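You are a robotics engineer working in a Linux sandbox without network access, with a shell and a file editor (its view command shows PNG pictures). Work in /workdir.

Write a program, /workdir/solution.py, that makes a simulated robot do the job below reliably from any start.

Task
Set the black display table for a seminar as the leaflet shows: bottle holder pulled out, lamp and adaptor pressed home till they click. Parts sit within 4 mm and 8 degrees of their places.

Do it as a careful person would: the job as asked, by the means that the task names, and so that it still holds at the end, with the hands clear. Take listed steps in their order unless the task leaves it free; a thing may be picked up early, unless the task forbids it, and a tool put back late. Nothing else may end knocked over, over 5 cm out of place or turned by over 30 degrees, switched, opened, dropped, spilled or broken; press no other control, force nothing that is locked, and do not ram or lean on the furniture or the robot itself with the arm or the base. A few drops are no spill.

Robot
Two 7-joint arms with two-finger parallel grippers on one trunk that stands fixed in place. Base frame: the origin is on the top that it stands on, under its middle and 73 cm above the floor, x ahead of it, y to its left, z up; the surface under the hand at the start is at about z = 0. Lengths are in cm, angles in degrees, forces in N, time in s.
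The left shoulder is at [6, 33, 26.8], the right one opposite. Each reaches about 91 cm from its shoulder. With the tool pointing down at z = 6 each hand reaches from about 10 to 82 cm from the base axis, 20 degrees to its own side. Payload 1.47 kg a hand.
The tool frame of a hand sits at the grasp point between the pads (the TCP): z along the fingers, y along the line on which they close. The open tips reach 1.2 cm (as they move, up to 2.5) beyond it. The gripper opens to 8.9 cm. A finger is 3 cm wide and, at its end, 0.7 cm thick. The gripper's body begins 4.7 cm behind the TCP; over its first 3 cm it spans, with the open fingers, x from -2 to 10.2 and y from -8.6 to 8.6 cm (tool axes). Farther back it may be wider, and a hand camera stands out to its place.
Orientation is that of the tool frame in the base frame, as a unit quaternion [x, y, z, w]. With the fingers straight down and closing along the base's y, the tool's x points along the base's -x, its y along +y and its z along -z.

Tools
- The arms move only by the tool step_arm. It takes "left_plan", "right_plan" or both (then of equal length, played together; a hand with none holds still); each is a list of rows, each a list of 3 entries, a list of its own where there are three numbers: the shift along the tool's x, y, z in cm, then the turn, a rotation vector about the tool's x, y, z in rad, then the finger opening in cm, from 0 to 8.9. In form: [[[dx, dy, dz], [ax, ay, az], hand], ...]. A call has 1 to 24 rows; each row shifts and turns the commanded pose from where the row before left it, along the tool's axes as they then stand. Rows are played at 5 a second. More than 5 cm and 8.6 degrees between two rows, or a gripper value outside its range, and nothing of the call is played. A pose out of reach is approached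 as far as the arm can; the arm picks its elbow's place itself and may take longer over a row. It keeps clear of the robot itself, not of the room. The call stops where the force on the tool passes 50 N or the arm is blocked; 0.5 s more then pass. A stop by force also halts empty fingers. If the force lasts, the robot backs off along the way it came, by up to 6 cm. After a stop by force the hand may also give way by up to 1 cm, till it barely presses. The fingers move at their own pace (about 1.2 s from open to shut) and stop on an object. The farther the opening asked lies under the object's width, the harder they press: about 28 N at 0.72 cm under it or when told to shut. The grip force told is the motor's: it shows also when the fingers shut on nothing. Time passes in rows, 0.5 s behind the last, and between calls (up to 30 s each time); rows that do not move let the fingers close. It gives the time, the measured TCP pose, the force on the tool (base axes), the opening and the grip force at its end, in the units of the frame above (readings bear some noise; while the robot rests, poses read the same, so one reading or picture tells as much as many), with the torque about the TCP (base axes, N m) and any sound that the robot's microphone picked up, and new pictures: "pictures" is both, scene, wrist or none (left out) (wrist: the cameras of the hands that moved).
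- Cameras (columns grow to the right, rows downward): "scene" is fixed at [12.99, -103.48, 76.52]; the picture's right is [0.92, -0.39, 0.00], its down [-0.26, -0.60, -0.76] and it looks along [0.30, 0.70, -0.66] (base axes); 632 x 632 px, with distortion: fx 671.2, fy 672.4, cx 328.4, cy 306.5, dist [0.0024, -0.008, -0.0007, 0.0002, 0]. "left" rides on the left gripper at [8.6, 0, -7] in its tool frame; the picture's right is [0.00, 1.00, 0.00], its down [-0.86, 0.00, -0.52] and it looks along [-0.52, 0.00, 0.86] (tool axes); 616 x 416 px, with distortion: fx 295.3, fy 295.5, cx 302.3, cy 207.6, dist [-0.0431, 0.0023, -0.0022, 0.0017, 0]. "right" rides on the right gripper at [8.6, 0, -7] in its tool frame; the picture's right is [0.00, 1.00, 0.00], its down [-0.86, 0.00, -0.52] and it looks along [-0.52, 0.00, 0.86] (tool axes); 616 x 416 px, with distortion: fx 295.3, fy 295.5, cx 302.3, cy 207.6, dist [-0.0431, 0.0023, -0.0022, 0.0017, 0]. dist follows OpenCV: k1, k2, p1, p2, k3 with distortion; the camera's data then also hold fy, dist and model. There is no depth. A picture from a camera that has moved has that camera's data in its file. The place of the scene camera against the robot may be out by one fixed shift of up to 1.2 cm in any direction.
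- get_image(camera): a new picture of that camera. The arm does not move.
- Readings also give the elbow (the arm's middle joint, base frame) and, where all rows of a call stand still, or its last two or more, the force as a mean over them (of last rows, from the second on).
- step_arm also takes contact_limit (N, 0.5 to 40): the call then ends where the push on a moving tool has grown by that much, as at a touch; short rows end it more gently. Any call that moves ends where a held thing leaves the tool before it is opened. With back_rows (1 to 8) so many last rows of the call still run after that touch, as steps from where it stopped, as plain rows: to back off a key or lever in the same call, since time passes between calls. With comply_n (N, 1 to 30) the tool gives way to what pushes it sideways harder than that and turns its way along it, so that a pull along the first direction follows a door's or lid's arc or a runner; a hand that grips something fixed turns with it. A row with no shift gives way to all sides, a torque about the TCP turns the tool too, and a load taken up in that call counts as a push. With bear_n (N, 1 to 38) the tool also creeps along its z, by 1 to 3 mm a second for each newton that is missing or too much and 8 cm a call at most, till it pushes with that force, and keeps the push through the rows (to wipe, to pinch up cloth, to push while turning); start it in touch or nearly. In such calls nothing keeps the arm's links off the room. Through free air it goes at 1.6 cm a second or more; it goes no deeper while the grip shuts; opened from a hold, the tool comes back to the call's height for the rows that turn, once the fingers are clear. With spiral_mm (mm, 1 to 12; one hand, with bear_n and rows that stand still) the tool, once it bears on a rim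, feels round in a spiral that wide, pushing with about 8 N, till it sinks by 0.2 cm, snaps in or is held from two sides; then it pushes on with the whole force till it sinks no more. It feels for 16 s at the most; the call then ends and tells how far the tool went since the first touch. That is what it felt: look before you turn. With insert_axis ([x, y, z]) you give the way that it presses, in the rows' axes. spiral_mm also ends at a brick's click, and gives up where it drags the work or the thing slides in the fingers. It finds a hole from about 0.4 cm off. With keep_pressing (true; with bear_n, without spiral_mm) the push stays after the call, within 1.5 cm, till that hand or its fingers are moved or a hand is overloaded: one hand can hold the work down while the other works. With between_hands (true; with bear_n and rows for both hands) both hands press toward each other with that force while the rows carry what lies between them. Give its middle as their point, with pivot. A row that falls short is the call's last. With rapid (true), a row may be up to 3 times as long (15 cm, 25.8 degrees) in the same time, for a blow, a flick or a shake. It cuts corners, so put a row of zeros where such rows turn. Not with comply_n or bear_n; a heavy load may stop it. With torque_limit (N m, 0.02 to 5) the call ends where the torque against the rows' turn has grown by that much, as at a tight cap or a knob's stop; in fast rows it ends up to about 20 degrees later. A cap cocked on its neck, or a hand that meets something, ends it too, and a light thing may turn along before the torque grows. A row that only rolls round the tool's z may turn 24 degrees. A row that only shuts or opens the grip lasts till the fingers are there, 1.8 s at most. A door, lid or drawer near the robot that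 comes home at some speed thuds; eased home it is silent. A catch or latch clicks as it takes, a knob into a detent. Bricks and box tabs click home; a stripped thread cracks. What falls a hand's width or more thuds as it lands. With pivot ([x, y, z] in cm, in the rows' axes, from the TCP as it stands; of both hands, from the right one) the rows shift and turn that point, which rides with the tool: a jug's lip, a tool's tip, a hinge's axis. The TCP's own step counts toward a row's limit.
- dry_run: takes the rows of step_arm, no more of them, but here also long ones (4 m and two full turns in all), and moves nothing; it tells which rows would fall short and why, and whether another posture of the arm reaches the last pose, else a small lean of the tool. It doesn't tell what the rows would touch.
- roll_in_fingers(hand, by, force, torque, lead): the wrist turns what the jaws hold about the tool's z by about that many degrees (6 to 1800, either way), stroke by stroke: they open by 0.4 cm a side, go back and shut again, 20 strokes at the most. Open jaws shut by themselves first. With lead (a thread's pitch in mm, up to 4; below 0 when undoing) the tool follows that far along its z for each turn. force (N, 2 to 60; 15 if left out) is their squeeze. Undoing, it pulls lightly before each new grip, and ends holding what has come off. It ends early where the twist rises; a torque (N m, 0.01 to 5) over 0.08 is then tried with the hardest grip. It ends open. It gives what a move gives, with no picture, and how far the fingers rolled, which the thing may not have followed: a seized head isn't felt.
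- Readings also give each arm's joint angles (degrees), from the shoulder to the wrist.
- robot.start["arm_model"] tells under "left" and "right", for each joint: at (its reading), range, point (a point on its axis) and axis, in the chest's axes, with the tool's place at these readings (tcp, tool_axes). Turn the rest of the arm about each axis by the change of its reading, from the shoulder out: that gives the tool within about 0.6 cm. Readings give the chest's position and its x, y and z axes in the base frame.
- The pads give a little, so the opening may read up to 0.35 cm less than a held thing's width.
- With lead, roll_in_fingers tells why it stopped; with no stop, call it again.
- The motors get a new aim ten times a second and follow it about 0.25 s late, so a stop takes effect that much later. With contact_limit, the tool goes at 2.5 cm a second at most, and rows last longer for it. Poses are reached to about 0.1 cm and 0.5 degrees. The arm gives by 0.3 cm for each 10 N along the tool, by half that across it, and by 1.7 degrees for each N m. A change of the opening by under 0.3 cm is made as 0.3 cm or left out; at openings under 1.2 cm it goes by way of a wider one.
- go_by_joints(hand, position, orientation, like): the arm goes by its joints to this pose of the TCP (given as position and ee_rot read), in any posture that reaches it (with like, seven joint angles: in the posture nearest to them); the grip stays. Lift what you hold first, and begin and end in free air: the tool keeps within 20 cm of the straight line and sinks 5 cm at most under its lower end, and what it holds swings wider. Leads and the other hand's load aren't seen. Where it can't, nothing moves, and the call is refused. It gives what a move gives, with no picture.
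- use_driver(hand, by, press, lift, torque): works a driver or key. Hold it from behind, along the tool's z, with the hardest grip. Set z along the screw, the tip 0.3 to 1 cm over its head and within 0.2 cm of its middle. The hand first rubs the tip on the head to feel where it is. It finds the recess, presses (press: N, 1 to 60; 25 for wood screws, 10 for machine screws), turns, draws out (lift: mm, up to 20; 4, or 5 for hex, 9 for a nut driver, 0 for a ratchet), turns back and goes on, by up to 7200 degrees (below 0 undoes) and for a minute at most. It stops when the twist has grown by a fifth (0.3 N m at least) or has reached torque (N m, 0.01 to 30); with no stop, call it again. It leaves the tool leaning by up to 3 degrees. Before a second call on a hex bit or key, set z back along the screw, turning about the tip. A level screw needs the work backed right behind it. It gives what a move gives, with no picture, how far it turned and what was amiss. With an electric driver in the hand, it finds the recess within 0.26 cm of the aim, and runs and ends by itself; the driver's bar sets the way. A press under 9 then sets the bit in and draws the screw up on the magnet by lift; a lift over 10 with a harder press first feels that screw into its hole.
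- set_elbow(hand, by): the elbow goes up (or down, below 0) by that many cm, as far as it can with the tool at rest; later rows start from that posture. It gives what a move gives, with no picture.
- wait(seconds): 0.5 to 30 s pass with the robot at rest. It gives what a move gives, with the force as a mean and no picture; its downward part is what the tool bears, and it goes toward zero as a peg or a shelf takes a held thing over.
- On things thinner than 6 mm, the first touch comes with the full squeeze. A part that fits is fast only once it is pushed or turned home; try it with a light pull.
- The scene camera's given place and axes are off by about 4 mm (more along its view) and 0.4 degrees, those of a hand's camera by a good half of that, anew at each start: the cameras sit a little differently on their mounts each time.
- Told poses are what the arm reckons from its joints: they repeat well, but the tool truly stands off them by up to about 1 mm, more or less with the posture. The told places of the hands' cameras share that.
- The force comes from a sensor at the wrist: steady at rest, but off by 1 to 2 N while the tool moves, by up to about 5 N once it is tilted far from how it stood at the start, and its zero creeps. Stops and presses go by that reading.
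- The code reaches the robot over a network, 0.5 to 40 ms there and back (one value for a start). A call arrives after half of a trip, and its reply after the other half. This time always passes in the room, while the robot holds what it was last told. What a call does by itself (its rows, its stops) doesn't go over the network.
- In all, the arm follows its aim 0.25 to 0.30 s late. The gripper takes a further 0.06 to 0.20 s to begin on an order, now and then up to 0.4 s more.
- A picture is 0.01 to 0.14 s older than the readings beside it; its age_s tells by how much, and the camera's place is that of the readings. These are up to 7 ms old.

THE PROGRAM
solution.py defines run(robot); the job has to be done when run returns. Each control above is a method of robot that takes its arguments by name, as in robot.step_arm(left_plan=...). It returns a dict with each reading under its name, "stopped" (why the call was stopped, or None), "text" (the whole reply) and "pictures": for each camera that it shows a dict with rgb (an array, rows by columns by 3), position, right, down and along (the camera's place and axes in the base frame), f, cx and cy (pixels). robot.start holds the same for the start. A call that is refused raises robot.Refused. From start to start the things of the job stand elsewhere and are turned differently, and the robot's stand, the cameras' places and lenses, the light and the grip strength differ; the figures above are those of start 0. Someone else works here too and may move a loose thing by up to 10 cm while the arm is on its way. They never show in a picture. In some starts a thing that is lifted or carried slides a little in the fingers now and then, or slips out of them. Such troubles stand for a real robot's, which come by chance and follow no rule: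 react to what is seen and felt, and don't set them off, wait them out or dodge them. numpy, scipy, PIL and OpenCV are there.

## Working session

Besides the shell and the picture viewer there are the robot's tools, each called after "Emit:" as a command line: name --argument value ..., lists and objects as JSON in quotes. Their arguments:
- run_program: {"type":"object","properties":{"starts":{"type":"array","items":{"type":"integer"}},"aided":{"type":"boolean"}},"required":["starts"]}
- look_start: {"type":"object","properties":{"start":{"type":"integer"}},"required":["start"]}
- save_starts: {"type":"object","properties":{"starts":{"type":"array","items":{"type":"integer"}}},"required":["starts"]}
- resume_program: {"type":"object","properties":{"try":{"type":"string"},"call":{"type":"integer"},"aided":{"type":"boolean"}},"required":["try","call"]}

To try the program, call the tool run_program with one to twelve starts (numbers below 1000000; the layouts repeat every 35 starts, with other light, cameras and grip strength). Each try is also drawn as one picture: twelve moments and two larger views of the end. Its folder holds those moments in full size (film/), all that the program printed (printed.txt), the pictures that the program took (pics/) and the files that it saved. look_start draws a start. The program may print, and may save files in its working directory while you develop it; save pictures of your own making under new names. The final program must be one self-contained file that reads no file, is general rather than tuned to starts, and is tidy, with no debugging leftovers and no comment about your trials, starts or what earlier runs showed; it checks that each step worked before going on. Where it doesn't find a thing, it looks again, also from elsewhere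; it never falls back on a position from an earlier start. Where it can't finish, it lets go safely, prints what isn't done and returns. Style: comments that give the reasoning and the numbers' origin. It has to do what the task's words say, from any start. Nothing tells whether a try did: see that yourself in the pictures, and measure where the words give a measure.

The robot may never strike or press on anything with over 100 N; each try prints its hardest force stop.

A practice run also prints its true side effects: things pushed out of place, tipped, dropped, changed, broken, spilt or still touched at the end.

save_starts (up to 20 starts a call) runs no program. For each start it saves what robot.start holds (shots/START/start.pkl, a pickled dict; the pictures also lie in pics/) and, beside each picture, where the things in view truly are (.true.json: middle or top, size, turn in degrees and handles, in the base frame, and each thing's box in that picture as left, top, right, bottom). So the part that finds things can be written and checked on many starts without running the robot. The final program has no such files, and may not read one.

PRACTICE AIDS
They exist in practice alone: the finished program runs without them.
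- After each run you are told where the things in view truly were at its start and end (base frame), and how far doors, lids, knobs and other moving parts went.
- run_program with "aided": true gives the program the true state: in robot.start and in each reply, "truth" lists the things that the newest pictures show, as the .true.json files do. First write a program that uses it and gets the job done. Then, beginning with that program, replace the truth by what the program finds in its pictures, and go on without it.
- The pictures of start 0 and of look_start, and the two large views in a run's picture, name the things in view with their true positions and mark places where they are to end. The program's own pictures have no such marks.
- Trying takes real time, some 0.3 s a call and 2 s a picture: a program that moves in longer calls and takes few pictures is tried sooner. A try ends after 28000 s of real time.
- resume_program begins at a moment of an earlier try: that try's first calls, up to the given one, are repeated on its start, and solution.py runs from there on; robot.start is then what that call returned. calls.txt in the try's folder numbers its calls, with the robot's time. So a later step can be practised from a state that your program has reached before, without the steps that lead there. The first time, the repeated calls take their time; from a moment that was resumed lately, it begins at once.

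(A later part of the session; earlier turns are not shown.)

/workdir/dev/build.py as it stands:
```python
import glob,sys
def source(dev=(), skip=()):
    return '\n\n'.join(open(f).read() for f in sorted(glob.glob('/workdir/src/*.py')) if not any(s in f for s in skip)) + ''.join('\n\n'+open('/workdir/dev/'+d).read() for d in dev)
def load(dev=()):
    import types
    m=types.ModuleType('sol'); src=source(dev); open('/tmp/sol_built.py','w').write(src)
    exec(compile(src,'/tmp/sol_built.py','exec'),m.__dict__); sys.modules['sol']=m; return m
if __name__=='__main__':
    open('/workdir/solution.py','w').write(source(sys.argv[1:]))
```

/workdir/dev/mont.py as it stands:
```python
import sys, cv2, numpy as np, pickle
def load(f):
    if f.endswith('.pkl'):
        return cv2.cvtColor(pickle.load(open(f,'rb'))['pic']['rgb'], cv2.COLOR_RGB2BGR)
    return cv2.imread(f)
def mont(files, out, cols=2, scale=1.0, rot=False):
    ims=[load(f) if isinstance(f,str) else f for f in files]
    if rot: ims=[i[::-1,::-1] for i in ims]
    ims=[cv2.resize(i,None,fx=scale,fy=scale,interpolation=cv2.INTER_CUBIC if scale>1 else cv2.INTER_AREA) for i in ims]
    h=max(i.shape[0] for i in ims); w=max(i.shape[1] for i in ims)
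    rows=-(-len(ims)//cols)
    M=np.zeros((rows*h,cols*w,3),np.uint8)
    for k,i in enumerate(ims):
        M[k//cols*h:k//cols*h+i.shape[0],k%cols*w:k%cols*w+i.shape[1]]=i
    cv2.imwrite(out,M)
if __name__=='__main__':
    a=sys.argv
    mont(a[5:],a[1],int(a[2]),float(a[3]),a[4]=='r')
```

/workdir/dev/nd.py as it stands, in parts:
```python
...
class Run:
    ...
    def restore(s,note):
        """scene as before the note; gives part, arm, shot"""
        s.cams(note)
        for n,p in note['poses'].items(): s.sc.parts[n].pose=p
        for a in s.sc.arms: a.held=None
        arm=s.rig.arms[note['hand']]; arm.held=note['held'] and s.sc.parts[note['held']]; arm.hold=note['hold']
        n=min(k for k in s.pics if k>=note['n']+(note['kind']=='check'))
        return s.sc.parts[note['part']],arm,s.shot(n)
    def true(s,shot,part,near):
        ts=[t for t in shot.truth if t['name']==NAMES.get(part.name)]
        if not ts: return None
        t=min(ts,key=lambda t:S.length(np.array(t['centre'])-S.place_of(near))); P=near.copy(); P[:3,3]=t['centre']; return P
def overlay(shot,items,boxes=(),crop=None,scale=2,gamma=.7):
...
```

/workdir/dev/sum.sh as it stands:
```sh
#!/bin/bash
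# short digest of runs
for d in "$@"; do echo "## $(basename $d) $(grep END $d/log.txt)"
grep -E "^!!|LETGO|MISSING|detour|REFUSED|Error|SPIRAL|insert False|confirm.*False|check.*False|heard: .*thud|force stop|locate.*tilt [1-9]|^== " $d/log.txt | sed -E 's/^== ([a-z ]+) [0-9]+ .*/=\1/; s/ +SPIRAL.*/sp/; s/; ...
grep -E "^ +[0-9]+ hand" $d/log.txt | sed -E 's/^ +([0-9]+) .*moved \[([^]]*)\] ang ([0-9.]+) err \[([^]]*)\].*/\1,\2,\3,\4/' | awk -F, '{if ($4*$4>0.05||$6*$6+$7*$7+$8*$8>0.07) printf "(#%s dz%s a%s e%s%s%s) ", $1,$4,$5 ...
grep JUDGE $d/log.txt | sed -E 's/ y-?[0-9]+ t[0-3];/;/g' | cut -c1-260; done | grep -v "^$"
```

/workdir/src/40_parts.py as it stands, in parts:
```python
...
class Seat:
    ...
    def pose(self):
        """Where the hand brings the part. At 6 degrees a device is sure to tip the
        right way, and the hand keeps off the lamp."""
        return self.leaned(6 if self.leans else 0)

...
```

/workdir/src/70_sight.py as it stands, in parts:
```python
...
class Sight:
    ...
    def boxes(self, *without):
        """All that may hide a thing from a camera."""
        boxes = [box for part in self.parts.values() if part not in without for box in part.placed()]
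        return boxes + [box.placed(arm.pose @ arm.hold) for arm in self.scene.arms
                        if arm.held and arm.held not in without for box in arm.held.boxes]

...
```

```bash
cd /workdir && cat src/80_job.py; bash dev/sum.sh runs/017_*
```

```text
# ---------------------------------------------------------------------------
# The job
# ---------------------------------------------------------------------------

TOUCH = 3.0    # N: a little over the 2 N by which the force reading is off while the tool moves
PUSH = 35.0    # N: push fits take 24 N at the most, and the robot stops at 50 N
TIGHT = 4.0    # a Plan that costs more than this is worth a look for a better one
TRIES = 5


class Job:
    def __init__(self, robot):
        self.rig = Rig(robot)
        self.scene = Scene(self.rig)
        self.sight = Sight(self.scene)
        self.holder = self.scene.parts["bottle holder"]
        self.origin = None   # the Seat from which the held part was taken
        self.busy = None     # the part being moved, which is sought anew after any trouble

    # -- Taking a part ------------------------------------------------------

    def take(self, seat, rough=False):
        """Pick up the seat's part, and give the arm that holds it."""
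        part = self.busy = seat.part
        for _ in range(TRIES):
            plan = self.scene.plan(seat, rough)
            if plan is None:
                raise Trouble(f"no hand gets at the {part.name}")
            if self.close_in(plan, part):
                self.clamp(plan.arm, part, plan.grip)
                self.lift(plan.arm)
                return plan.arm
        raise Trouble(f"the {part.name} was elsewhere each time the hand came")

    def close_in(self, plan, part):
        """Bring the fingers just over the part, looking from above and again from there.
        If it is a little off the place that the plan was made for, give False."""
        arm, grip, planned = plan.arm, plan.grip, part.pose
        arm.grip(grip.width + SPARE)
        self.scene.go(arm, plan.joints)
        above = arm.pose
        top = max(box.corners[:, 2].max() for box in part.placed())
        tips = moved_spheres(planned @ grip.tool, arm.outline())[:FINGER_SPHERES, 2].min()
        for _ in range(2):
            seen = self.sight.check(part, arm)
            distance, angle = part.offset(planned)
            if not seen or distance > 0.6 or angle > 8:
                arm.slide(above)
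                if not seen:
                    raise Trouble(f"the {part.name} is no longer where it was")
                return False
            arm.slide(raised(part.pose @ grip.tool, top + 1.2 - tips), pace=1)
        return True

    def clamp(self, arm, part, grip):
        over = arm.pose
        if arm.slide(part.pose @ grip.tool, pace=0.4, contact_limit=TOUCH + 1):
            arm.slide(raised(over, 5), pace=1)
            raise Trouble(f"the fingers met something at the {part.name}")
        arm.grip(0)
        if abs(arm.opening - grip.width) > 0.45:
            felt = arm.opening
            arm.grip(grip.width + SPARE)
            arm.slide(over, raised(over, 5), pace=1)
            raise Trouble(f"the {part.name} was not gripped: the fingers shut to {felt:.1f} cm")
        # The pads turn and centre the part between them; along them it stays where it was seen.
        x, _, z = place_of(inverse(arm.pose) @ part.pose) - place_of(inverse(grip.tool))
        arm.held, arm.hold, arm.width = part, at(x, 0, z) @ inverse(grip.tool), arm.opening

    def lift(self, arm):
        part = arm.held
        shift = self.scene.way_out(part)
        if STAND in part.floors and part.stands_at(STAND):
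            part.stand = part.pose
        self.origin = Seat.stop(part, self.scene.table, at(*shift) @ part.pose if shift.any() else part.pose)
        self.sight.settle_hold(arm)
        part.pose, self.scene.seats[part.name].clicked = None, False
        out = at(*shift) @ raised(arm.pose, 0.3)
        arm.slide(out, raised(out, VIEW_RISE), pace=1)
        self.still_held(arm)

    @staticmethod
    def still_held(arm):
        if arm.is_empty:
            raise Trouble(f"the {arm.held.name} slipped out of the fingers")

    # -- Putting it in its place --------------------------------------------

    def put(self, arm, seat):
        found = self.scene.way_to_leave(arm, seat, arm.hold, arm.width, self.scene.beside(seat))
        if found is None:
            raise Trouble(f"the {arm.hand} hand does not get the {seat.part.name} to its place")
        way, alike = found
        self.scene.go(arm, way.joints)
        above = arm.pose
        for _ in range(3):
            if self.insert(arm, seat, alike):
                self.release(arm, seat)
                return
            arm.slide(raised(arm.pose, above[2, 3] - arm.pose[2, 3]), pace=0.5)
        raise Trouble(f"the {seat.part.name} did not go home")

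    def insert(self, arm, seat, alike):
        """One go at bringing the held part home. Gives whether it got there."""
        def lower(rise, pace, force):
            arm.slide(at(*shift) @ raised(seat.pose, rise) @ alike @ inverse(arm.hold), pace=pace, contact_limit=force)
            self.still_held(arm)

        def short():
            return (arm.pose @ arm.hold)[2, 3] - seat.pose[2, 3]

        self.still_held(arm)
        for rise in (1.0, 0.4):
            shift = self.sight.aim(arm, seat)
            lower(seat.depth + rise, 0.4, TOUCH + 1)
        free, clicks = arm.force, self.rig.clicks
        lower(-0.5, 0.25, TOUCH)
        if short() > 0.3:
            # It may be home all the same, having slid down in the fingers.
            self.sight.in_hand(arm, arm.look())
        if short() > 0.3:
            lower(-0.5, 0.2, 2 * TOUCH)
        if seat.depth and short() > seat.depth - 0.6:
            arm.stand(2, bear_n=8, spiral_mm=5, insert_axis=(-arm.pose[2, :3]).tolist())
        if seat.clicks and short() < seat.depth - 0.25:
            self.press(arm, free, clicks)
        seat.clicked = self.rig.clicks > clicks
        home = seat.clicked if seat.clicks else short() < 0.3
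        self.ease(arm, free)
        return home

    def press(self, arm, free, clicks):
        """Push straight down, 6 N harder each time, till it clicks and bears 20 N."""
        for _ in range(20):
            if (arm.force - free)[2] > (20 if self.rig.clicks > clicks else PUSH):
                break
            arm.slide(raised(arm.pose, -6 / STIFFNESS))

    @staticmethod
    def ease(arm, free):
        """Take the push off, so that the hand does not lunge when the fingers open."""
        for _ in range(3):
            push = (arm.force - free)[2]
            if push > 2:
                arm.slide(raised(arm.pose, (push - 1) / STIFFNESS), pace=0.3)

    def release(self, arm, seat):
        part, arm.held = arm.held, None
        part.pose = at(*(place_of(arm.pose @ arm.hold) - place_of(seat.pose)) * [1, 1, 0]) @ seat.rest
        (_, opening), *onward = seat.parting(arm.pose, arm.width)
        arm.grip(opening)
        for number, (pose, opening) in enumerate(onward, 1):
            arm.slide(pose, pace=1.5 if number == len(onward) else 0.3, opening=opening)
        if not self.sight.confirm(seat, arm):
            raise Trouble(f"the {part.name} did not stay where it was put")
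        self.busy = None

    # -- The steps ----------------------------------------------------------

    def make_room(self, planner):
        """The planner's plan. If the tall bottle spoils that, it is put aside first."""
        plan, bottle = planner(), self.scene.seats["bottle"]
        if plan is None or plan.cost > TIGHT:
            without = planner(ignoring=[bottle.part])
            if without and (plan is None or without.cost < plan.cost - 2) and (stop := self.scene.detour(bottle)):
                self.put(self.take(stop[1]), stop[1])
                plan = planner()
        return plan

    def install(self, seat):
        if seat.filled:
            # It may have slipped out of the fingers straight into its place.
            return
        plan = self.make_room(functools.partial(self.scene.plan, seat))
        for _ in range(2):
            stop = (plan is None or plan.cost > 2 * TIGHT) and self.scene.detour(seat)
            if not stop or (plan and plan.cost < stop[0] + 2):
                break
            self.put(self.take(stop[1], rough=True), stop[1])
            plan = self.scene.plan(seat)
        self.put(self.take(seat), seat)

    def pull_holder(self):
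        holder, table = self.holder, self.scene.table
        plan = self.make_room(self.scene.plan_pull)
        if plan is None:
            raise Trouble("no hand gets at the bottle holder's knob")
        arm = plan.arm
        arm.grip(plan.grip.width + SPARE)
        self.scene.go(arm, plan.joints)
        self.sight.check(holder, arm)
        arm.slide(raised(holder.pose @ plan.grip.tool, 3), pace=1)
        self.clamp(arm, holder, plan.grip)
        arm.held, free = None, arm.force
        arm.slide(table.pose @ at(-HOLDER_TRAVEL - 0.5, HOLDER_Y) @ inverse(arm.hold), pace=0.4, contact_limit=12)
        out = min(HOLDER_TRAVEL, -carry(inverse(table.pose), place_of(arm.pose @ arm.hold))[0])
        holder.pose = table.pose @ at(-out, HOLDER_Y)
        arm.slide(at(*(arm.force - free) / (2 * STIFFNESS)) @ arm.pose, pace=0.3)
        arm.grip(plan.grip.width + SPARE)
        arm.slide(raised(arm.pose, VIEW_RISE), pace=1.5)
        if not (self.sight.check(holder, arm) and self.holder_is_out):
            raise Trouble("the bottle holder is not all the way out")

    @property
    def holder_is_out(self):
        return (self.holder.pose is not None
                and place_of(inverse(self.scene.table.pose) @ self.holder.pose)[0] < 0.4 - HOLDER_TRAVEL)

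    def start(self):
        """Draw both hands up and back, as one may begin close to the leaflet, and look round."""
        for arm in self.scene.arms:
            x, _, z = place_of(arm.pose)
            arm.slide(at(min(30 - x, 0), 0, max(38 - z, 0)) @ arm.pose, pace=3)
        self.sight.survey()

    def inspect(self):
        """Look the table over, and find whatever is no longer in its place."""
        shots = self.sight.take(OVERVIEW, self.scene.table.pose)
        self.sight.search(self.sight.missing(shots, self.scene.loose), shots, fallen=True)

    # -- When something goes wrong ------------------------------------------

    def let_go(self, arm):
        """Free the hand: the part goes back to where it was taken, else to a free place."""
        part = arm.held
        for stop in itertools.islice(itertools.chain([self.origin], *self.scene.stops(part, part.stances[:1])), 12):
            if arm.held and not arm.is_empty:
                with contextlib.suppress(Trouble):
                    self.put(arm, stop)
        if arm.held:
            if not arm.is_empty:
                arm.slide(raised(arm.pose, -arm.pose[2, 3]), pace=0.4, contact_limit=TOUCH)
                arm.grip(arm.width + SPARE)
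            part.pose, arm.held = arm.pose @ arm.hold, None
            arm.slide(raised(arm.pose, max(SKY - arm.pose[2, 3], 0)), pace=1)

    def attempt(self, step):
        """Try a step again and again. Gives whether it worked."""
        for _ in range(TRIES):
            try:
                if self.busy:
                    self.sight.search([self.busy], fallen=True)
                    self.busy = None
                step()
                return True
            except Trouble as trouble:
                print(f"Trouble: {trouble}")
            for arm in self.scene.arms:
                if arm.held:
                    with contextlib.suppress(Trouble):
                        self.let_go(arm)
        return False

    def to_do(self):
        """The steps that are not done, in the leaflet's order, by name."""
        steps = {}
        for name, seat in self.scene.seats.items():
            if seat.base is self.holder and not self.holder_is_out:
                steps["pull the bottle holder out"] = self.pull_holder
            if not seat.filled:
                steps[f"put the {name} in its place"] = functools.partial(self.install, seat)
        return steps

    def run(self):
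        going = self.attempt(self.start)
        # Twice as many rounds as the job has steps leave room to do some over.
        for _ in range(2 * len(self.to_do())):
            if going and self.to_do():
                going = self.attempt(next(iter(self.to_do().values()))) and (self.to_do() or self.attempt(self.inspect))
        for arm in self.scene.arms:
            with contextlib.suppress(Trouble):
                arm.park(self.scene.obstacles())
        for name in self.to_do():
            print(f"Not done: {name}")


def run(robot):
    Job(robot).run()
## 017_start102 END 1559.8 cpu 269.7
     48 locate adaptor 10 ([-5.0,7.4,1.5],'up',[0.0,1.0,-0.0]) err [0.06,-0.03,-0.0] yaw -1.4 tilt 90
=pen block =first marker sp =second marker sp =adaptor 
     detour adaptor (np.float64(6.5),[19.0,9.0,3.0])
sp =lamp post =lamp head sp == pull 321 =bottle =tablet =phone sp 
     436 insert False off [-0.18,-0.71,2.22]
sp 
     451 insert False off [-0.22,0.32,2.15]
sp 
     466 insert False off [0.46,-0.04,2.34]
   !! 467 Trouble: the phone did not go home
     LETGO phone False [31.52,-50.59,22.97]
sp 
     481 insert False off [-0.21,-0.32,2.29]
sp 
     496 insert False off [0.17,-0.49,2.2]
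sp 
     511 insert False off [-0.07,-0.4,2.14]
sp 
     524 insert False off [0.27,-0.09,2.17]
sp 
     536 insert False off [-0.13,0.17,2.1]
sp 
     551 insert False off [-0.64,-0.31,1.99]
sp 
     567 insert False off [-0.44,0.16,3.65]
sp 
     579 insert False off [0.04,0.08,1.88]
sp 
     591 insert False off [0.14,0.3,1.86]
   !! 674 Trouble: the phone is not to be seen
=phone 
     detour phone None
   !! 693 Trouble: no hand gets at the phone
   !! 773 Trouble: the phone is not to be seen
   !! 848 Trouble: the phone is not to be seen
   !! 854 Not done: put the phone in its place
(#425 dz 0.0 a0.0 e-0.11 -0.01 -2.36) (#428 dz 0.0 a0.0 e-0.08 -0.07 -2.36) (#432 dz 0.0 a0.0 e-0.17 -0.09 -2.36) (#439 dz 0.0 a0.0 e-0.06 0.03 -2.31) (#442 dz 0.0 a0.0 e-0.17 0.01 -2.25) (#446 dz 0.0 a0.0 e-0.16 -0.04 -2.3) (#454 dz -0.12 a3.68 e0.31 -0.03 -2.36) (#457 dz 0.0 a0.0 e0.35 -0.03 -2.29) (#461 dz 0.0 a0.0 e0.23 0.01 -2.32) (#472 dz 0.0 a0.0 e0.1 -0.15 -2.22) (#475 dz 0.0 a0.0 e0.05 -0.11 -2.24) (#479 dz 0.0 a0.0 e0.03 -0.13 -2.24) (#484 dz 0.0 a0.0 e-0.04 -0.13 -2.29) (#487 dz 0.0 a0.0 e-0.06 -0.06 -2.27) (#491 dz 0.0 a0.0 e-0.1 -0.05 -2.25) (#499 dz 0.0 a0.0 e-0.27 -0.16 -2.18) (#502 dz 0.0 a0.0 e-0.3 0.01 -2.16) (#506 dz 0.0 a0.0 e-0.3 -0.05 -2.18) (#515 dz 0.0 a0.0 e-0.25 -0.19 -2.11) (#518 dz 0.0 a0.0 e-0.18 -0.12 -2.17) (#522 dz 0.0 a0.0 e-0.21 -0.12 -2.16) (#527 dz 0.0 a0.0 e-0.24 -0.01 -2.12) (#530 dz 0.0 a0.0 e-0.2 -0.06 -2.15) (#534 dz 0.0 a0.0 e-0.18 -0.08 -2.14) (#539 dz 0.0 a0.0 e-0.14 -0.01 -2.0) (#542 dz 0.0 a0.0 e-0.16 -0.04 -2.04) (#546 dz 0.0 a0.0 e-0.14 -0.08 -2.04) (#555 dz 0.0 a0.0 e-0.16 -0.12 -1.94) (#558 dz 0.0 a0.0 e-0.16 -0.05 -1.95) (#562 dz 0.0 a0.0 e-0.17 -0.06 -1.95) (#570 dz 0.0 a0.0 e-0.18 -0.09 -1.85) (#573 dz 0.0 a0.0 e-0.21 -0.1 -1.88) (#577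 dz 0.0 a0.0 e-0.13 -0.08 -1.88) (#582 dz 0.0 a0.0 e-0.15 -0.04 -1.89) (#585 dz 0.0 a0.0 e-0.11 -0.07 -1.89) (#589 dz 0.0 a0.0 e-0.11 -0.03 -1.89) JUDGE bloc [9.9,6.9,6.9]; mark [9.9,8.5,11.4]; mark [9.8,5.1,11.4]; adap [10.4,-10.2,8.3]; post [9.9,-22.3,12.7]; head [9.8,-16.8,20.8]; bott [-4.2,18.5,9.5]; tabl [-0.8,-1.6,11.2] y90 t34; phon [3.1,-35.2,8.2] y-172 t0
## 017_start71 END 283.2 cpu 74.07
=pen block REF 
   !! 53 Trouble: the left hand fell short of its aim
REF REF 
   !! 59 Trouble: the left hand fell short of its aim
=pen block REF 
   !! 87 Trouble: the left hand fell short of its aim
REF REF 
   !! 93 Trouble: the left hand fell short of its aim
=pen block REF 
   !! 121 Trouble: the left hand fell short of its aim
   !! 128 Not done: put the pen block in its place
   !! 128 Not done: put the first marker in its place
   !! 128 Not done: put the second marker in its place
   !! 128 Not done: put the adaptor in its place
   !! 128 Not done: put the lamp post in its place
   !! 128 Not done: put the lamp head in its place
   !! 128 Not done: pull the bottle holder out
   !! 128 Not done: put the bottle in its place
   !! 128 Not done: put the tablet in its place
   !! 128 Not done: put the phone in its place
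JUDGE bloc [-10.7,1.7,2.2]; mark [17.8,40.1,7.1]; mark [14.3,35.2,7.1]; adap [-12.6,-9.3,3.0]; post [21.5,29.6,9.7]; head [-7.7,-20.4,1.0]; bott [-10.2,10.0,8.3]; tabl [10.8,-33.2,8.1]; phon [10.2,-37.9,8.2] y-7 t0
## 017_start80 END 910.1 cpu 110.09
=pen block =first marker =second marker =adaptor sp =lamp post =lamp head 
     detour lamp head (np.float64(3.8),[9.0,-21.0,1.0])
   !! 287 Trouble: the left hand fell short of its aim
     LETGO lamp head False [9.62,-21.07,5.4]
=lamp head REF sp == pull 344 =bottle =tablet =phone =phone 
   !! 490 Trouble: the fingers met something at the phone
     503 locate phone 4 ([-0.4,-18.0,11.6],'up',[0.0,-0.54,0.84]) err [0.09,0.11,0.15] yaw -0.4 tilt 32
=phone 
   !! 512 Trouble: the fingers met something at the phone
     525 locate phone 4 ([-0.4,-18.0,11.6],'up',[0.0,-0.54,0.84]) err [0.06,0.11,0.15] yaw -0.4 tilt 32
=phone 
   !! 534 Trouble: the fingers met something at the phone
     547 locate phone 4 ([-0.4,-18.0,11.6],'up',[0.0,-0.54,0.84]) err [0.05,0.12,0.15] yaw -0.3 tilt 32
=phone 
   !! 556 Trouble: the fingers met something at the phone
     569 locate phone 4 ([-0.5,-18.0,11.6],'up',[0.0,-0.54,0.84]) err [0.07,0.1,0.15] yaw -0.4 tilt 33
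=phone 
   !! 578 Trouble: the fingers met something at the phone
(#286 dz 0.0 a0.0 e-0.29 -0.08 0.01) (#290 dz 0.0 a0.0 e-0.34 0.0 -0.0) (#293 dz 0.0 a0.0 e-0.33 -0.08 0.06) (#316 dz 0.0 a0.0 e0.44 -0.01 -0.17) (#319 dz 0.0 a0.0 e0.42 0.02 -0.17) (#323 dz 0.0 a0.0 e0.46 -0.0 -0.2) (#461 dz 0.37 a1.15 e-0.22 -0.06 0.33) (#464 dz 0.0 a0.0 e-0.21 -0.02 0.36) JUDGE bloc [9.9,6.9,6.9]; mark [9.9,8.6,11.4]; mark [9.9,5.3,11.4]; adap [10.4,-10.0,8.3]; post [9.9,-22.3,12.7]; head [10.0,-16.7,21.0]; bott [-4.2,18.6,9.5]; tabl [-0.8,-1.2,11.3] y90 t34; phon [-0.7,-18.0,11.5] y90 t33
## 017_start81 END 961.7 cpu 146.89
=pen block =first marker =second marker =adaptor sp =lamp post =lamp head 
     detour lamp head (np.float64(6.8),[9.0,-21.0,1.0])
   !! 266 Trouble: the left hand fell short of its aim
     LETGO lamp head False [23.79,-26.28,8.04]
=lamp head 
     detour lamp head (np.float64(6.7),[9.0,-21.0,1.0])
REF 
   !! 357 Trouble: the left hand fell short of its aim
     LETGO lamp head False [5.64,-17.92,11.14]
REF =lamp head == pull 448 =bottle =tablet =phone 
JUDGE bloc [9.9,7.0,6.9]; mark [9.9,8.7,11.4]; mark [9.8,5.4,11.4]; adap [10.4,-10.2,8.3]; post [9.9,-22.3,12.7]; head [9.9,-16.7,20.9]; bott [-4.2,18.4,9.5]; tabl [-0.8,-1.4,11.2] y90 t34; phon [-0.6,-18.5,11.5] y90 t32
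## 017_start88 END 856.8 cpu 190.23
=pen block sp =first marker =second marker sp =adaptor sp =lamp post =lamp head 
     detour lamp head (np.float64(13.2),[14.0,21.0,1.0])
   !! 318 Trouble: the right hand fell short of its aim
=lamp head 
   !! 357 Trouble: the right hand fell short of its aim
=lamp head 
   !! 396 Trouble: the right hand fell short of its aim
=lamp head 
   !! 435 Trouble: the right hand fell short of its aim
=lamp head 
   !! 474 Trouble: the right hand fell short of its aim
   !! 480 Not done: put the lamp head in its place
   !! 480 Not done: pull the bottle holder out
   !! 480 Not done: put the bottle in its place
   !! 480 Not done: put the tablet in its place
   !! 480 Not done: put the phone in its place
JUDGE bloc [9.9,7.0,6.9]; mark [9.9,8.7,11.4]; mark [9.9,5.3,11.4]; adap [10.4,-10.2,8.3]; post [9.9,-22.3,12.7]; head [-15.7,43.0,1.0]; bott [-19.8,25.0,8.3]; tabl [2.5,-32.8,8.1]; phon [2.0,-37.6,8.2] y-7 t0
```

```bash
cd /workdir && cat dev/spy.py dev/rec.py dev/nd.py dev/ov.py; ls runs/017_start102 | head -30
```

```text
# ---- development only: logging against the truth (never fed back into the program)
import traceback as _tb
NAMES = {'pen block':'pen block','adaptor':'mains adaptor','lamp post':'lamp post','lamp head':'lamp head','bottle':'small bottle','tablet':'display tablet','phone':'phone',
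  'first marker':'board marker','second marker':'board marker','adaptor rest':'adaptor rest'}
_R = None; _fits = []
def _err(name, pose, frame=None):
    ts = [t for t in _R.last if t['name'] == NAMES.get(name)] or [t for t in _R.all[::-1] if t['name'] == NAMES.get(name)][:2 if 'marker' in name else 1]
    if not ts or pose is None: return ''
    t = min(ts, key=lambda t: length(np.array(t['centre']) - place_of(pose)))
    d = place_of(pose) - t['centre']
    if frame is not None: d = d @ frame[:3, :3]
    dy = (yaw_of(pose) - t['yaw'] + 45) % 90 - 45 if name not in ('bottle', 'first marker', 'second marker') else 0
    return 'err %s yaw %.1f tilt %s' % (np.round(d, 2).tolist(), dy, t['tilt'])
def _wrap(cls, name, after=None, before=None):
    f = getattr(cls, name) if cls else globals()[name]
    def g(*a, **k):
        if before: before(*a, **k)
        r = f(*a, **k)
        if after: after(r, *a, **k)
        return r
    setattr(cls, name, g) if cls else globals().__setitem__(name, g)
_notes = []
def _note(kind, part, arm, **k):
    _notes.append(dict(kind=kind, part=part.name, n=_R.n, hand=arm.hand, held=arm.held and arm.held.name, hold=None if arm.hold is None else arm.hold.copy(),
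        poses={n: None if p.pose is None else p.pose.copy() for n, p in _job.scene.parts.items()}, cams={a.hand: (a.camera.error, a.camera.gain) for a in _job.scene.arms}, **k))
_wrap(None, 'fit', lambda r, *a, **k: _fits.append(r))
_sup = lambda i=-1: '%.2f/%d' % _fits[i][1:]
_wrap(Sight, 'check', lambda r, s, part, arm: say(' ', _R.n, 'check', part.name, r, _sup(), _err(part.name, part.pose) or place_of(inverse(s.table.pose) @ part.pose)), lambda s, part, arm: _note('check', part, arm))
_held = lambda arm: ('moved', place_of(arm.hold) - place_of(_notes[-1]['hold']), 'ang', gap(arm.hold, _notes[-1]['hold'])[1], _err(arm.held.name, arm.pose @ arm.hold, arm.pose))
_wrap(Sight, 'in_hand', lambda r, s, arm, shot: say(' ', _R.n, 'hand', _sup(-2), _sup(), *_held(arm)), lambda s, arm, shot: _note('hand', arm.held, arm))
_wrap(Sight, 'settle_hold', lambda r, s, arm: say(' ', _R.n, 'rest', _sup(), *_held(arm)), lambda s, arm: _note('check', arm.held, arm))
_wrap(Sight, 'confirm', lambda r, s, seat, arm: (say(' ', _R.n, 'confirm', seat.part.name, r, _sup(), 'off %.2f %.1f' % seat.part.offset(seat.rest), _err(seat.part.name, seat.part.pose)), _note('confirm', seat.part, arm)))
_wrap(Sight, 'aim', lambda r, s, arm, seat: say('      shift', r, _sup()))
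_wrap(Sight, 'locate', lambda r, s, part, shots, fallen=False: say(' ', _R.n, 'locate', part.name, len(shots), r and (np.round(place_of(inverse(s.table.pose) @ part.pose), 1).tolist(), 'up', np.round(part.pose[2, :3], 2).tolist()), _err(part.name, part.pose)))
_wrap(Sight, 'tell_ends', lambda r, s, part: say(' ', _R.n, 'ends', part.name, yaw_of(part.pose), _R.truth.get(NAMES[part.name], {}).get('yaw')))
_wrap(Job, 'install', None, lambda s, seat: say('==', seat.part.name, _R.n, s.rig.reading.get('clock'), 'cpu', _time.process_time()))
_wrap(Job, 'pull_holder', None, lambda s: say('== pull', _R.n))
_wrap(Job, 'close_in', None, lambda s, plan, part: say('  plan', part.name, plan.arm.hand, plan.cost, 'width', plan.grip.width, 'tilt', np.degrees(np.arccos(-(part.pose @ plan.grip.tool)[2, 2]))))
_wrap(Job, 'insert', lambda r, s, arm, seat, alike: say(' ', _R.n, 'insert', r, 'off', place_of(arm.pose @ arm.hold) - place_of(seat.pose)))
_wrap(Arm, 'play', lambda r, arm, rows, **o: 'spiral_mm' in o and say('      SPIRAL', place_of(arm.pose)))
_wrap(Sight, 'missing', lambda r, s, shots, parts: r and say('  MISSING', [p.name for p in r]))
_wrap(Job, 'let_go', None, lambda s, arm: say('  LETGO', arm.held.name, arm.is_empty, place_of(arm.pose)))
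_wrap(Scene, 'detour', lambda r, s, seat: say('  detour', seat.part.name, r and (round(r[0], 1), np.round(place_of(r[1].pose), 1).tolist())))
def print(*a): say('!!', _R.n, *a); _b.print(*a)
def _judge():
    h = [t for t in _R.all if t['name'] == 'display table bottle holder']
    if not h: return
    _R.get_image(camera='scene'); tb = flat(h[0]['centre'][0] - 5.8, h[0]['centre'][1] - HOLDER_Y, 0); out = []
    for name, seat in _job.scene.seats.items():
        if 'second' in name: continue
        for t in [t for t in _R.last if t['name'] == NAMES[name]] or [t for t in _R.all if t['name'] == NAMES[name]][-1:]:
            out.append('%s %s y%d t%d' % (name.split()[-1][:4], np.round(carry(inverse(tb), t['centre']), 1).tolist(), t['yaw'], t['tilt']))
    say('JUDGE', '; '.join(out).replace(', ', ','))
def run(robot):
    global _R, _job
    _R = Recorder(robot); _job = Job(_R)
    try: _job.run(); _judge()
    except Exception: say(_tb.format_exc()); raise
    finally: _pickle.dump(_notes, open('notes.pkl', 'wb')); say('END', _job.rig.reading.get('clock'), 'cpu', _time.process_time())
# ---- development only: recorder
import pickle as _pickle, builtins as _b, time as _time
_log = None
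def say(*a):
    global _log
    _log = _log or open('log.txt', 'w')
    _b.print(*[np.round(x, 2).tolist() if isinstance(x, np.ndarray) else (round(float(x), 2) if isinstance(x, (float, np.floating)) else x) for x in a], file=_log, flush=True)
class Recorder:
    def __init__(s, robot):
        s.r = robot; s.Refused = robot.Refused; s.start = robot.start; s.f = open('calls.pkl', 'wb'); s.n = 0; s.truth = {}; s.all = []; s.last = []
        s.keep('start', {}, robot.start)
    def keep(s, name, a, r):
        d = dict(r)
        d['pictures'] = {c: {**p, 'rgb': cv2.imencode('.png', p['rgb'], [cv2.IMWRITE_PNG_COMPRESSION, 1])[1]} for c, p in (r.get('pictures') or {}).items()}
        _pickle.dump((name, a, d), s.f); s.f.flush()
        if r.get('truth') and r.get('pictures'): s.last = r['truth']; s.all += r['truth']
        for t in r.get('truth') or []: s.truth[t['name']] = t
    def __getattr__(s, name):
        def f(**a):
            try: r = getattr(s.r, name)(**a)
            except s.Refused as e:
                _pickle.dump((name, a, str(e)), s.f); say('   REFUSED', name, str(e)); raise
            s.n += 1; s.keep(name, a, r)
            extra = [l for l in r['text'].split('\n') if not l.startswith(('clock', 'left_', 'right_', 'chest', 'left joints', 'right joints', 'pictures', 'taken'))]
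            extra = [l.replace('the force on the tool changed by as much as was asked; the commanded pose now lies on the row\'s line, as far along as the tool got', 'TOUCH') for l in extra]
            if extra: say('   #', s.n, name, r.get('clock'), ' | '.join(extra)[:420])
            return r
        return f
def tpose(t):
    return flat(t['centre'][0], t['centre'][1], t['yaw'], t['centre'][2])
import sys,time; sys.path.insert(0,'/workdir/dev')
import build,numpy as np,glob,json,pickle,cv2; from calls import *
from mont import mont
np.set_printoptions(precision=2,suppress=True,linewidth=170)
S=build.load(['rec.py'])
NAMES = {'pen block':'pen block','adaptor':'mains adaptor','lamp post':'lamp post','lamp head':'lamp head','bottle':'small bottle','tablet':'display tablet','phone':'phone',
  'first marker':'board marker','second marker':'board marker','adaptor rest':'adaptor rest'}
class Fake:
    class Refused(Exception): pass
    def __init__(s,start): s.start=start
class Run:
    def __init__(s,d):
        s.d=d=d if d.startswith('/') else glob.glob('/workdir/runs/'+d)[0]; s.C=numbered(d); s.notes=pickle.load(open(d+'/notes.pkl','rb'))
        s.rig=S.Rig(Fake(s.C[0][2])); s.sc=S.Scene(s.rig); s.si=S.Sight(s.sc); s.pics=[n for n,c in enumerate(s.C) if c[0]=='get_image']
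        if s.notes: s.cams(s.notes[0])
    def cams(s,note):
        for h,(e,g) in note['cams'].items(): s.rig.arms[h].camera.error=e; s.rig.arms[h].camera.gain=g
    def at(s,n):
        s.rig.reading.update(next(c[2] for c in s.C[n::-1] if 'clock' in c[2]))
    def shot(s,n):
        c=s.C[n]; s.at(n); arm=s.rig.arms[c[1]['camera']]
        t=S.Shot(pic(c),arm.camera,arm.pose,arm.opening,arm.surroundings()); t.n=n; t.truth=c[2].get('truth') or []; return t
    def restore(s,note):
        """scene as before the note; gives part, arm, shot"""
        s.cams(note)
        for n,p in note['poses'].items(): s.sc.parts[n].pose=p
        for a in s.sc.arms: a.held=None
        arm=s.rig.arms[note['hand']]; arm.held=note['held'] and s.sc.parts[note['held']]; arm.hold=note['hold']
        n=min(k for k in s.pics if k>=note['n']+(note['kind']=='check'))
        return s.sc.parts[note['part']],arm,s.shot(n)
    def true(s,shot,part,near):
        ts=[t for t in shot.truth if t['name']==NAMES.get(part.name)]
        if not ts: return None
        t=min(ts,key=lambda t:S.length(np.array(t['centre'])-S.place_of(near))); P=near.copy(); P[:3,3]=t['centre']; return P
def overlay(shot,items,boxes=(),crop=None,scale=2,gamma=.7):
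    im=cv2.resize((255*(shot.raw[...,::-1]/255.)**gamma).astype(np.uint8),None,fx=scale,fy=scale,interpolation=cv2.INTER_CUBIC)
    for shape,pose,col in items:
        l=shot.lines(shape,pose,boxes)
        if len(l):
            for p in shot.project(S.carry(pose,l.points)): cv2.circle(im,tuple(np.round((p+.5)*scale-.5).astype(int)),1,col,-1)
    if crop is not None:
        c,r=crop; x,y=np.round(shot.project(np.array(c,float))*scale).astype(int); r=int(r*scale)
        im=cv2.copyMakeBorder(im,r,r,r,r,0); x=int(np.clip(x,0,616*scale)); y=int(np.clip(y,0,416*scale)); im=im[y:y+2*r,x:x+2*r].copy()
    cv2.putText(im,str(shot.n),(3,15),0,.5,(0,0,255),1)
    return im
from nd import *
# ov.py cols radius scale run:n,n,n ...   (model at the true pose)
ims=[]
for a in sys.argv[4:]:
  R=Run(a.split(':')[0]); want=list(map(int,a.split(':')[1].split(',')))
  for note in R.notes:
    if not any(0<=w-note['n']<=2*(note['kind']=='check') for w in want): continue
    part,arm,shot=R.restore(note)
    if shot.n not in want: continue
    P=arm.pose@arm.hold if arm.held is part else part.pose; T=R.true(shot,part,P)
    Q=P if T is None or S.gap(P,T)[0]>2 else T; l=shot.lines(part.shape,Q,R.si.boxes(part))
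    px=shot.project(S.carry(Q,l.points)) if len(l) else None
    c=S.carry(Q,l.points)[np.argmin(S.length(px-(px.min(0)+px.max(0))/2))] if len(l) else S.place_of(Q)
    r=int(sys.argv[2]); sc=float(sys.argv[3]); im=overlay(shot,[(part.shape,Q,(0,0,255))],R.si.boxes(part),None,sc)
    m=(px.min(0)+px.max(0))/2 if len(l) else np.array([308,208]); r2=int(r*sc); x,y=(m*sc).astype(int)
    im=cv2.copyMakeBorder(im,r2,r2,r2,r2,0)[y:y+2*r2,x+r2//3:x+2*r2-r2//3].copy(); cv2.putText(im,str(shot.n),(3,15),0,.5,(0,0,255),1); ims.append(im)
mont(ims,'/workdir/v/a.png',int(sys.argv[1]))
calls.pkl
calls.txt
film
film.png
log.txt
notes.pkl
pics
printed.txt
solution.py
```

```bash
cd /workdir && awk '$1>=405 && $1<=440 || /^== phone/' runs/017_start102/log.txt | cut -c1-220 | head -50; grep -n "locate" runs/017_start102/log.txt | head -12 | cut -c1-200
```

```text
  407 confirm tablet True 1.00/193 off 0.11 1.5 err [0.12, 0.02, 0.35] yaw -0.0 tilt 34
== phone 407 615.4 cpu 72.19
  411 check phone True 0.97/121 err [0.04, -0.03, 0.0] yaw -0.6 tilt 0
  414 check phone True 1.00/124 err [0.04, -0.03, 0.0] yaw -0.9 tilt 0
  419 rest 0.95/123 moved [-0.0, -0.01, 0.0] ang 0.0 err [-0.04, -0.02, -0.0] yaw -0.1 tilt 0
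  425 hand 0.88/136 0.88/136 moved [0.0, 0.0, 0.0] ang 0.0 err [-0.11, -0.01, -2.36] yaw -0.3 tilt 6
  428 hand 0.89/136 0.75/120 moved [0.0, 0.0, 0.0] ang 0.0 err [-0.08, -0.07, -2.36] yaw 0.2 tilt 6
  432 hand 0.90/136 0.88/118 moved [0.0, 0.0, 0.0] ang 0.0 err [-0.17, -0.09, -2.36] yaw 0.2 tilt 6
  436 insert False off [-0.18, -0.71, 2.22]
  439 hand 0.86/136 0.89/136 moved [0.0, 0.0, 0.0] ang 0.0 err [-0.06, 0.03, -2.31] yaw 0.2 tilt 6
== phone 693 1189.0 cpu 146.82
1:  48 locate tablet 10 ([2.4, -30.7, 8.1], 'up', [0.0, -0.0, 1.0]) err [0.04, -0.06, 0.0] yaw -0.3 tilt 0
2:  48 locate phone 10 ([3.1, -35.3, 8.2], 'up', [0.0, -0.0, 1.0]) err [0.03, 0.01, 0.0] yaw -0.7 tilt 0
3:  48 locate bottle 10 ([-17.9, 23.2, 8.3], 'up', [-0.0, -0.0, 1.0]) err [0.13, 0.08, -0.0] yaw 0.0 tilt 0
4:  48 locate first marker 10 ([12.4, 31.8, 7.1], 'up', [0.0, -0.0, 1.0]) err [0.13, 0.02, -0.0] yaw 0.0 tilt 0
5:  48 locate second marker 10 ([13.9, 37.6, 7.1], 'up', [0.0, -0.0, 1.0]) err [0.12, -0.03, -0.0] yaw 0.0 tilt 0
6:  48 locate lamp post 10 ([21.2, 29.3, 9.7], 'up', [-0.0, 0.0, 1.0]) err [0.14, 0.03, -0.0] yaw -0.9 tilt 0
7:  48 locate pen block 10 ([-4.4, -19.2, 2.2], 'up', [-0.0, -0.0, 1.0]) err [-0.03, 0.0, 0.0] yaw -0.1 tilt 0
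8:  48 locate lamp head 10 ([-18.7, -20.4, 1.0], 'up', [-0.0, 0.0, 1.0]) err [0.01, -0.05, 0.0] yaw -0.3 tilt 0
9:  48 locate adaptor 10 ([-5.0, 7.4, 1.5], 'up', [0.0, 1.0, -0.0]) err [0.06, -0.03, -0.0] yaw -1.4 tilt 90
13:  48 locate adaptor rest 10 ([-5.7, -5.6, 1.2], 'up', [-0.0, -0.0, 1.0]) err [0.04, 0.05, -0.05] yaw -0.1 tilt 0
290:  607 locate phone 4 False 
291:  619 locate phone 8 False 
```

```bash
cd /workdir/dev && export OMP_NUM_THREADS=1 OPENBLAS_NUM_THREADS=1 && cat > t18.py <<'E'
from nd import *
# t18.py run n,n,.. : raw pictures with the believed (red) and true (green) held shape
R=Run(sys.argv[1]); want=list(map(int,sys.argv[2].split(','))); ims=[]
for note in R.notes:
    if not any(0<=w-note['n']<=2*(note['kind']=='check') for w in want): continue
    part,arm,shot=R.restore(note)
    if shot.n not in want: continue
    P=arm.pose@arm.hold if arm.held is part else part.pose; T=R.true(shot,part,P)
    im=overlay(shot,[],scale=2)
    ims.append(im[:,300:-300])
    im=overlay(shot,[(part.shape,P,(0,0,255))]+([(part.shape,T,(0,255,0))] if T is not None else []),R.si.boxes(part),scale=2)
    ims.append(im[:,300:-300])
mont(ims,'/workdir/v/a.png',int(sys.argv[3]))
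E
python3 t18.py 017_start102 419,425 4
```

```text
(no output)
```

View /workdir/v/a.png

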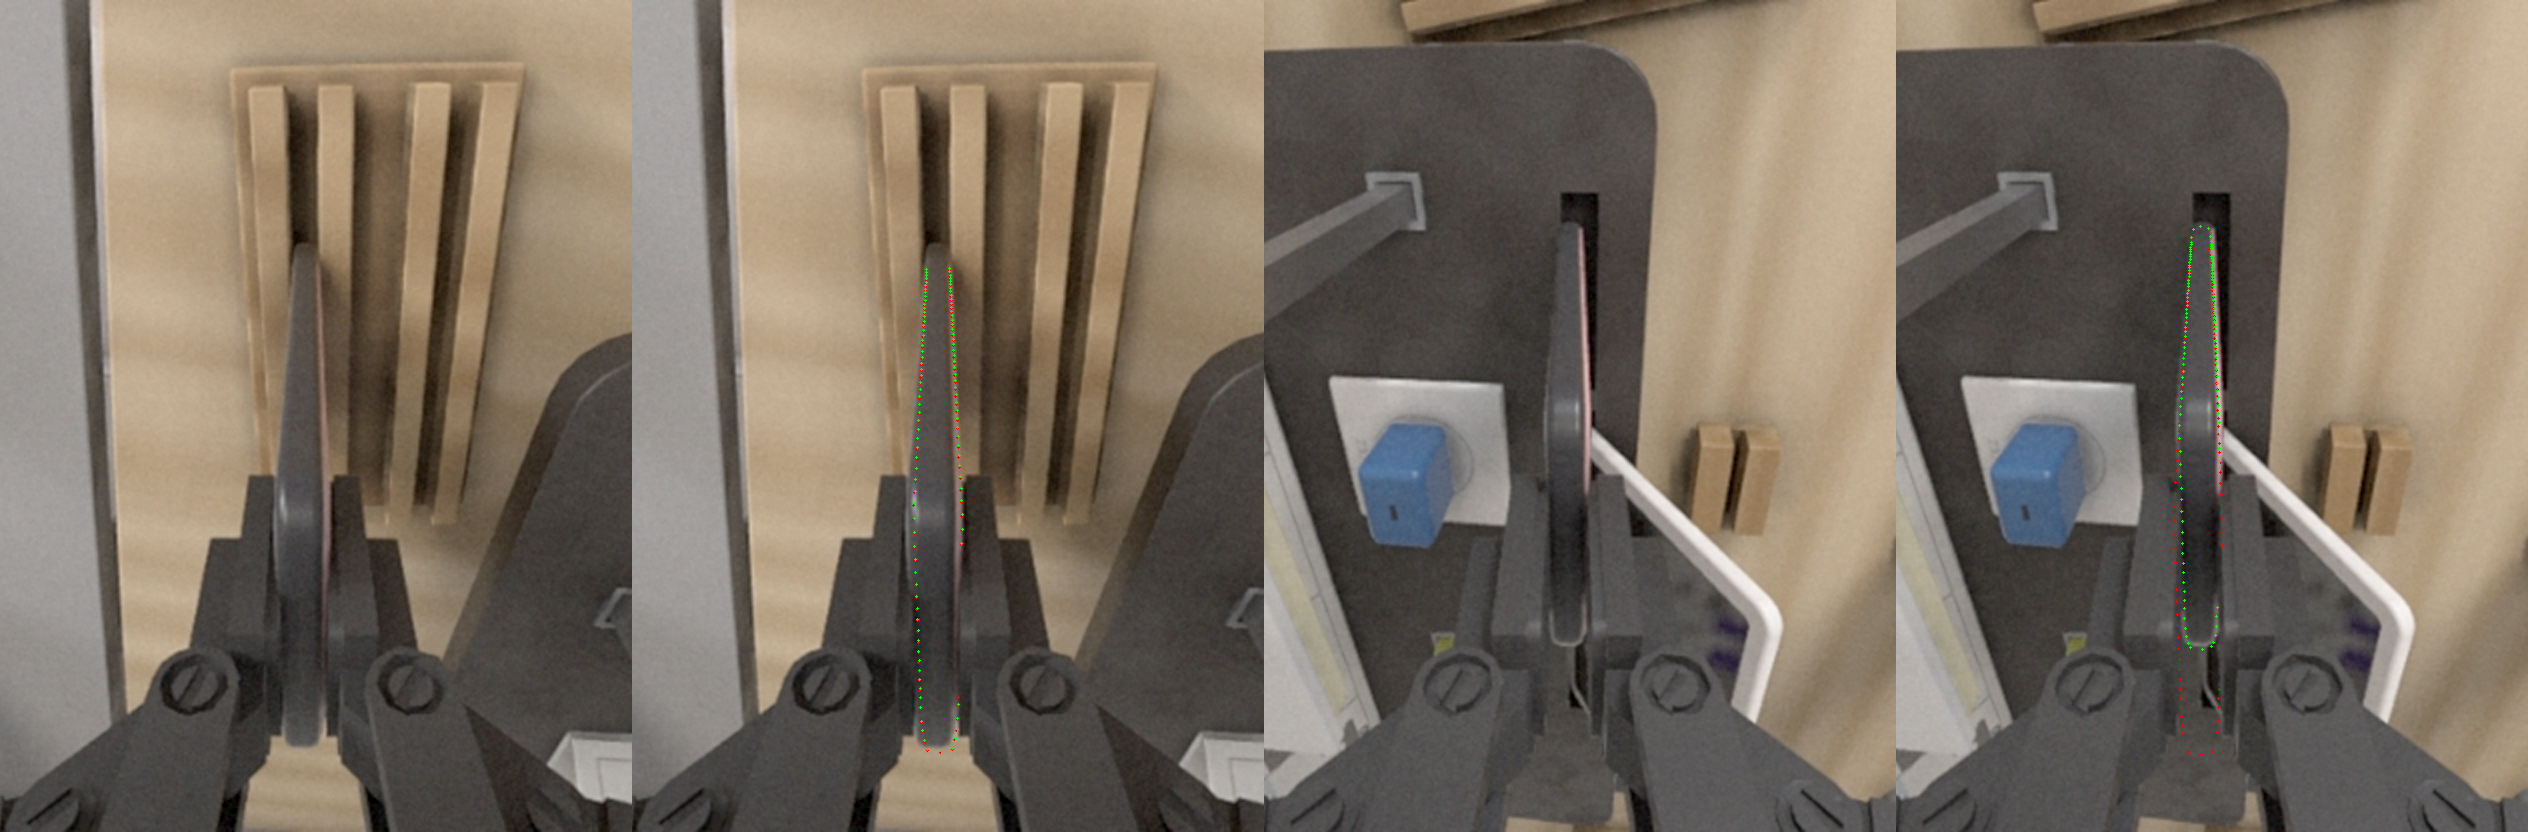

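```bash
cd /workdir && grep -E "^ +# (42[0-9]|43[0-9]|44[0-9]|45[01]) " runs/017_start102/log.txt | cut -c1-420; echo; grep -h -B1 "SPIRAL" runs/01[67]*/log.txt | grep -v SPIRAL | grep -v "^--" | sed -E 's/^ +# [0-9]+ step_arm [0-9.]+ //' | sed -E 's/[0-9]+\.[0-9]+/N/g' | sort | uniq -c | sort -rn | cut -c1-400
```

```text
   # 429 step_arm 643.8 stopped in row 2 (right hand): TOUCH
   # 430 step_arm 644.9 stopped in row 2 (right hand): TOUCH
   # 433 step_arm 647.2 stopped in row 3 (right hand): TOUCH
   # 434 step_arm 664.4 the right tool went since the first touch: [-0.24, -0.53, -0.11]
   # 443 step_arm 672.6 stopped in row 2 (right hand): TOUCH
   # 444 step_arm 673.6 stopped in row 3 (right hand): TOUCH
   # 447 step_arm 676.0 stopped in row 3 (right hand): TOUCH
   # 448 step_arm 693.2 the right tool went since the first touch: [-0.33, 0.35, -0.11]

      7 the right tool went since the first touch: [N, N, -N] | stopped in row 2 (right hand): it sank and bears again, or is held from two sides; the commanded pose is now the measured one
      4 the right tool went since the first touch: [-N, N, -N]
      3 the right tool went since the first touch: [-N, N, -N] | stopped in row 2 (right hand): it sank and bears again, or is held from two sides; the commanded pose is now the measured one
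      3 the right tool went since the first touch: [-N, -N, -N]
      3 the left tool went since the first touch: [N, N, -N] | stopped in row 2 (left hand): it sank and bears again, or is held from two sides; the commanded pose is now the measured one
      3 the left tool went since the first touch: [-N, N, -N] | stopped in row 2 (left hand): it sank and bears again, or is held from two sides; the commanded pose is now the measured one
      2 the right tool went since the first touch: [N, -N, -N]
      1 the right tool went since the first touch: [N, N, -N]
      1 the right tool went since the first touch: [N, -N, -N] | stopped in row 2 (right hand): it sank and bears again, or is held from two sides; the commanded pose is now the measured one
      1 the right tool went since the first touch: [-N, -N, -N] | stopped in row 2 (right hand): it sank and bears again, or is held from two sides; the commanded pose is now the measured one
      1 the left tool went since the first touch: [N, -N, -N] | stopped in row 2 (left hand): it sank and bears again, or is held from two sides; the commanded pose is now the measured one
```

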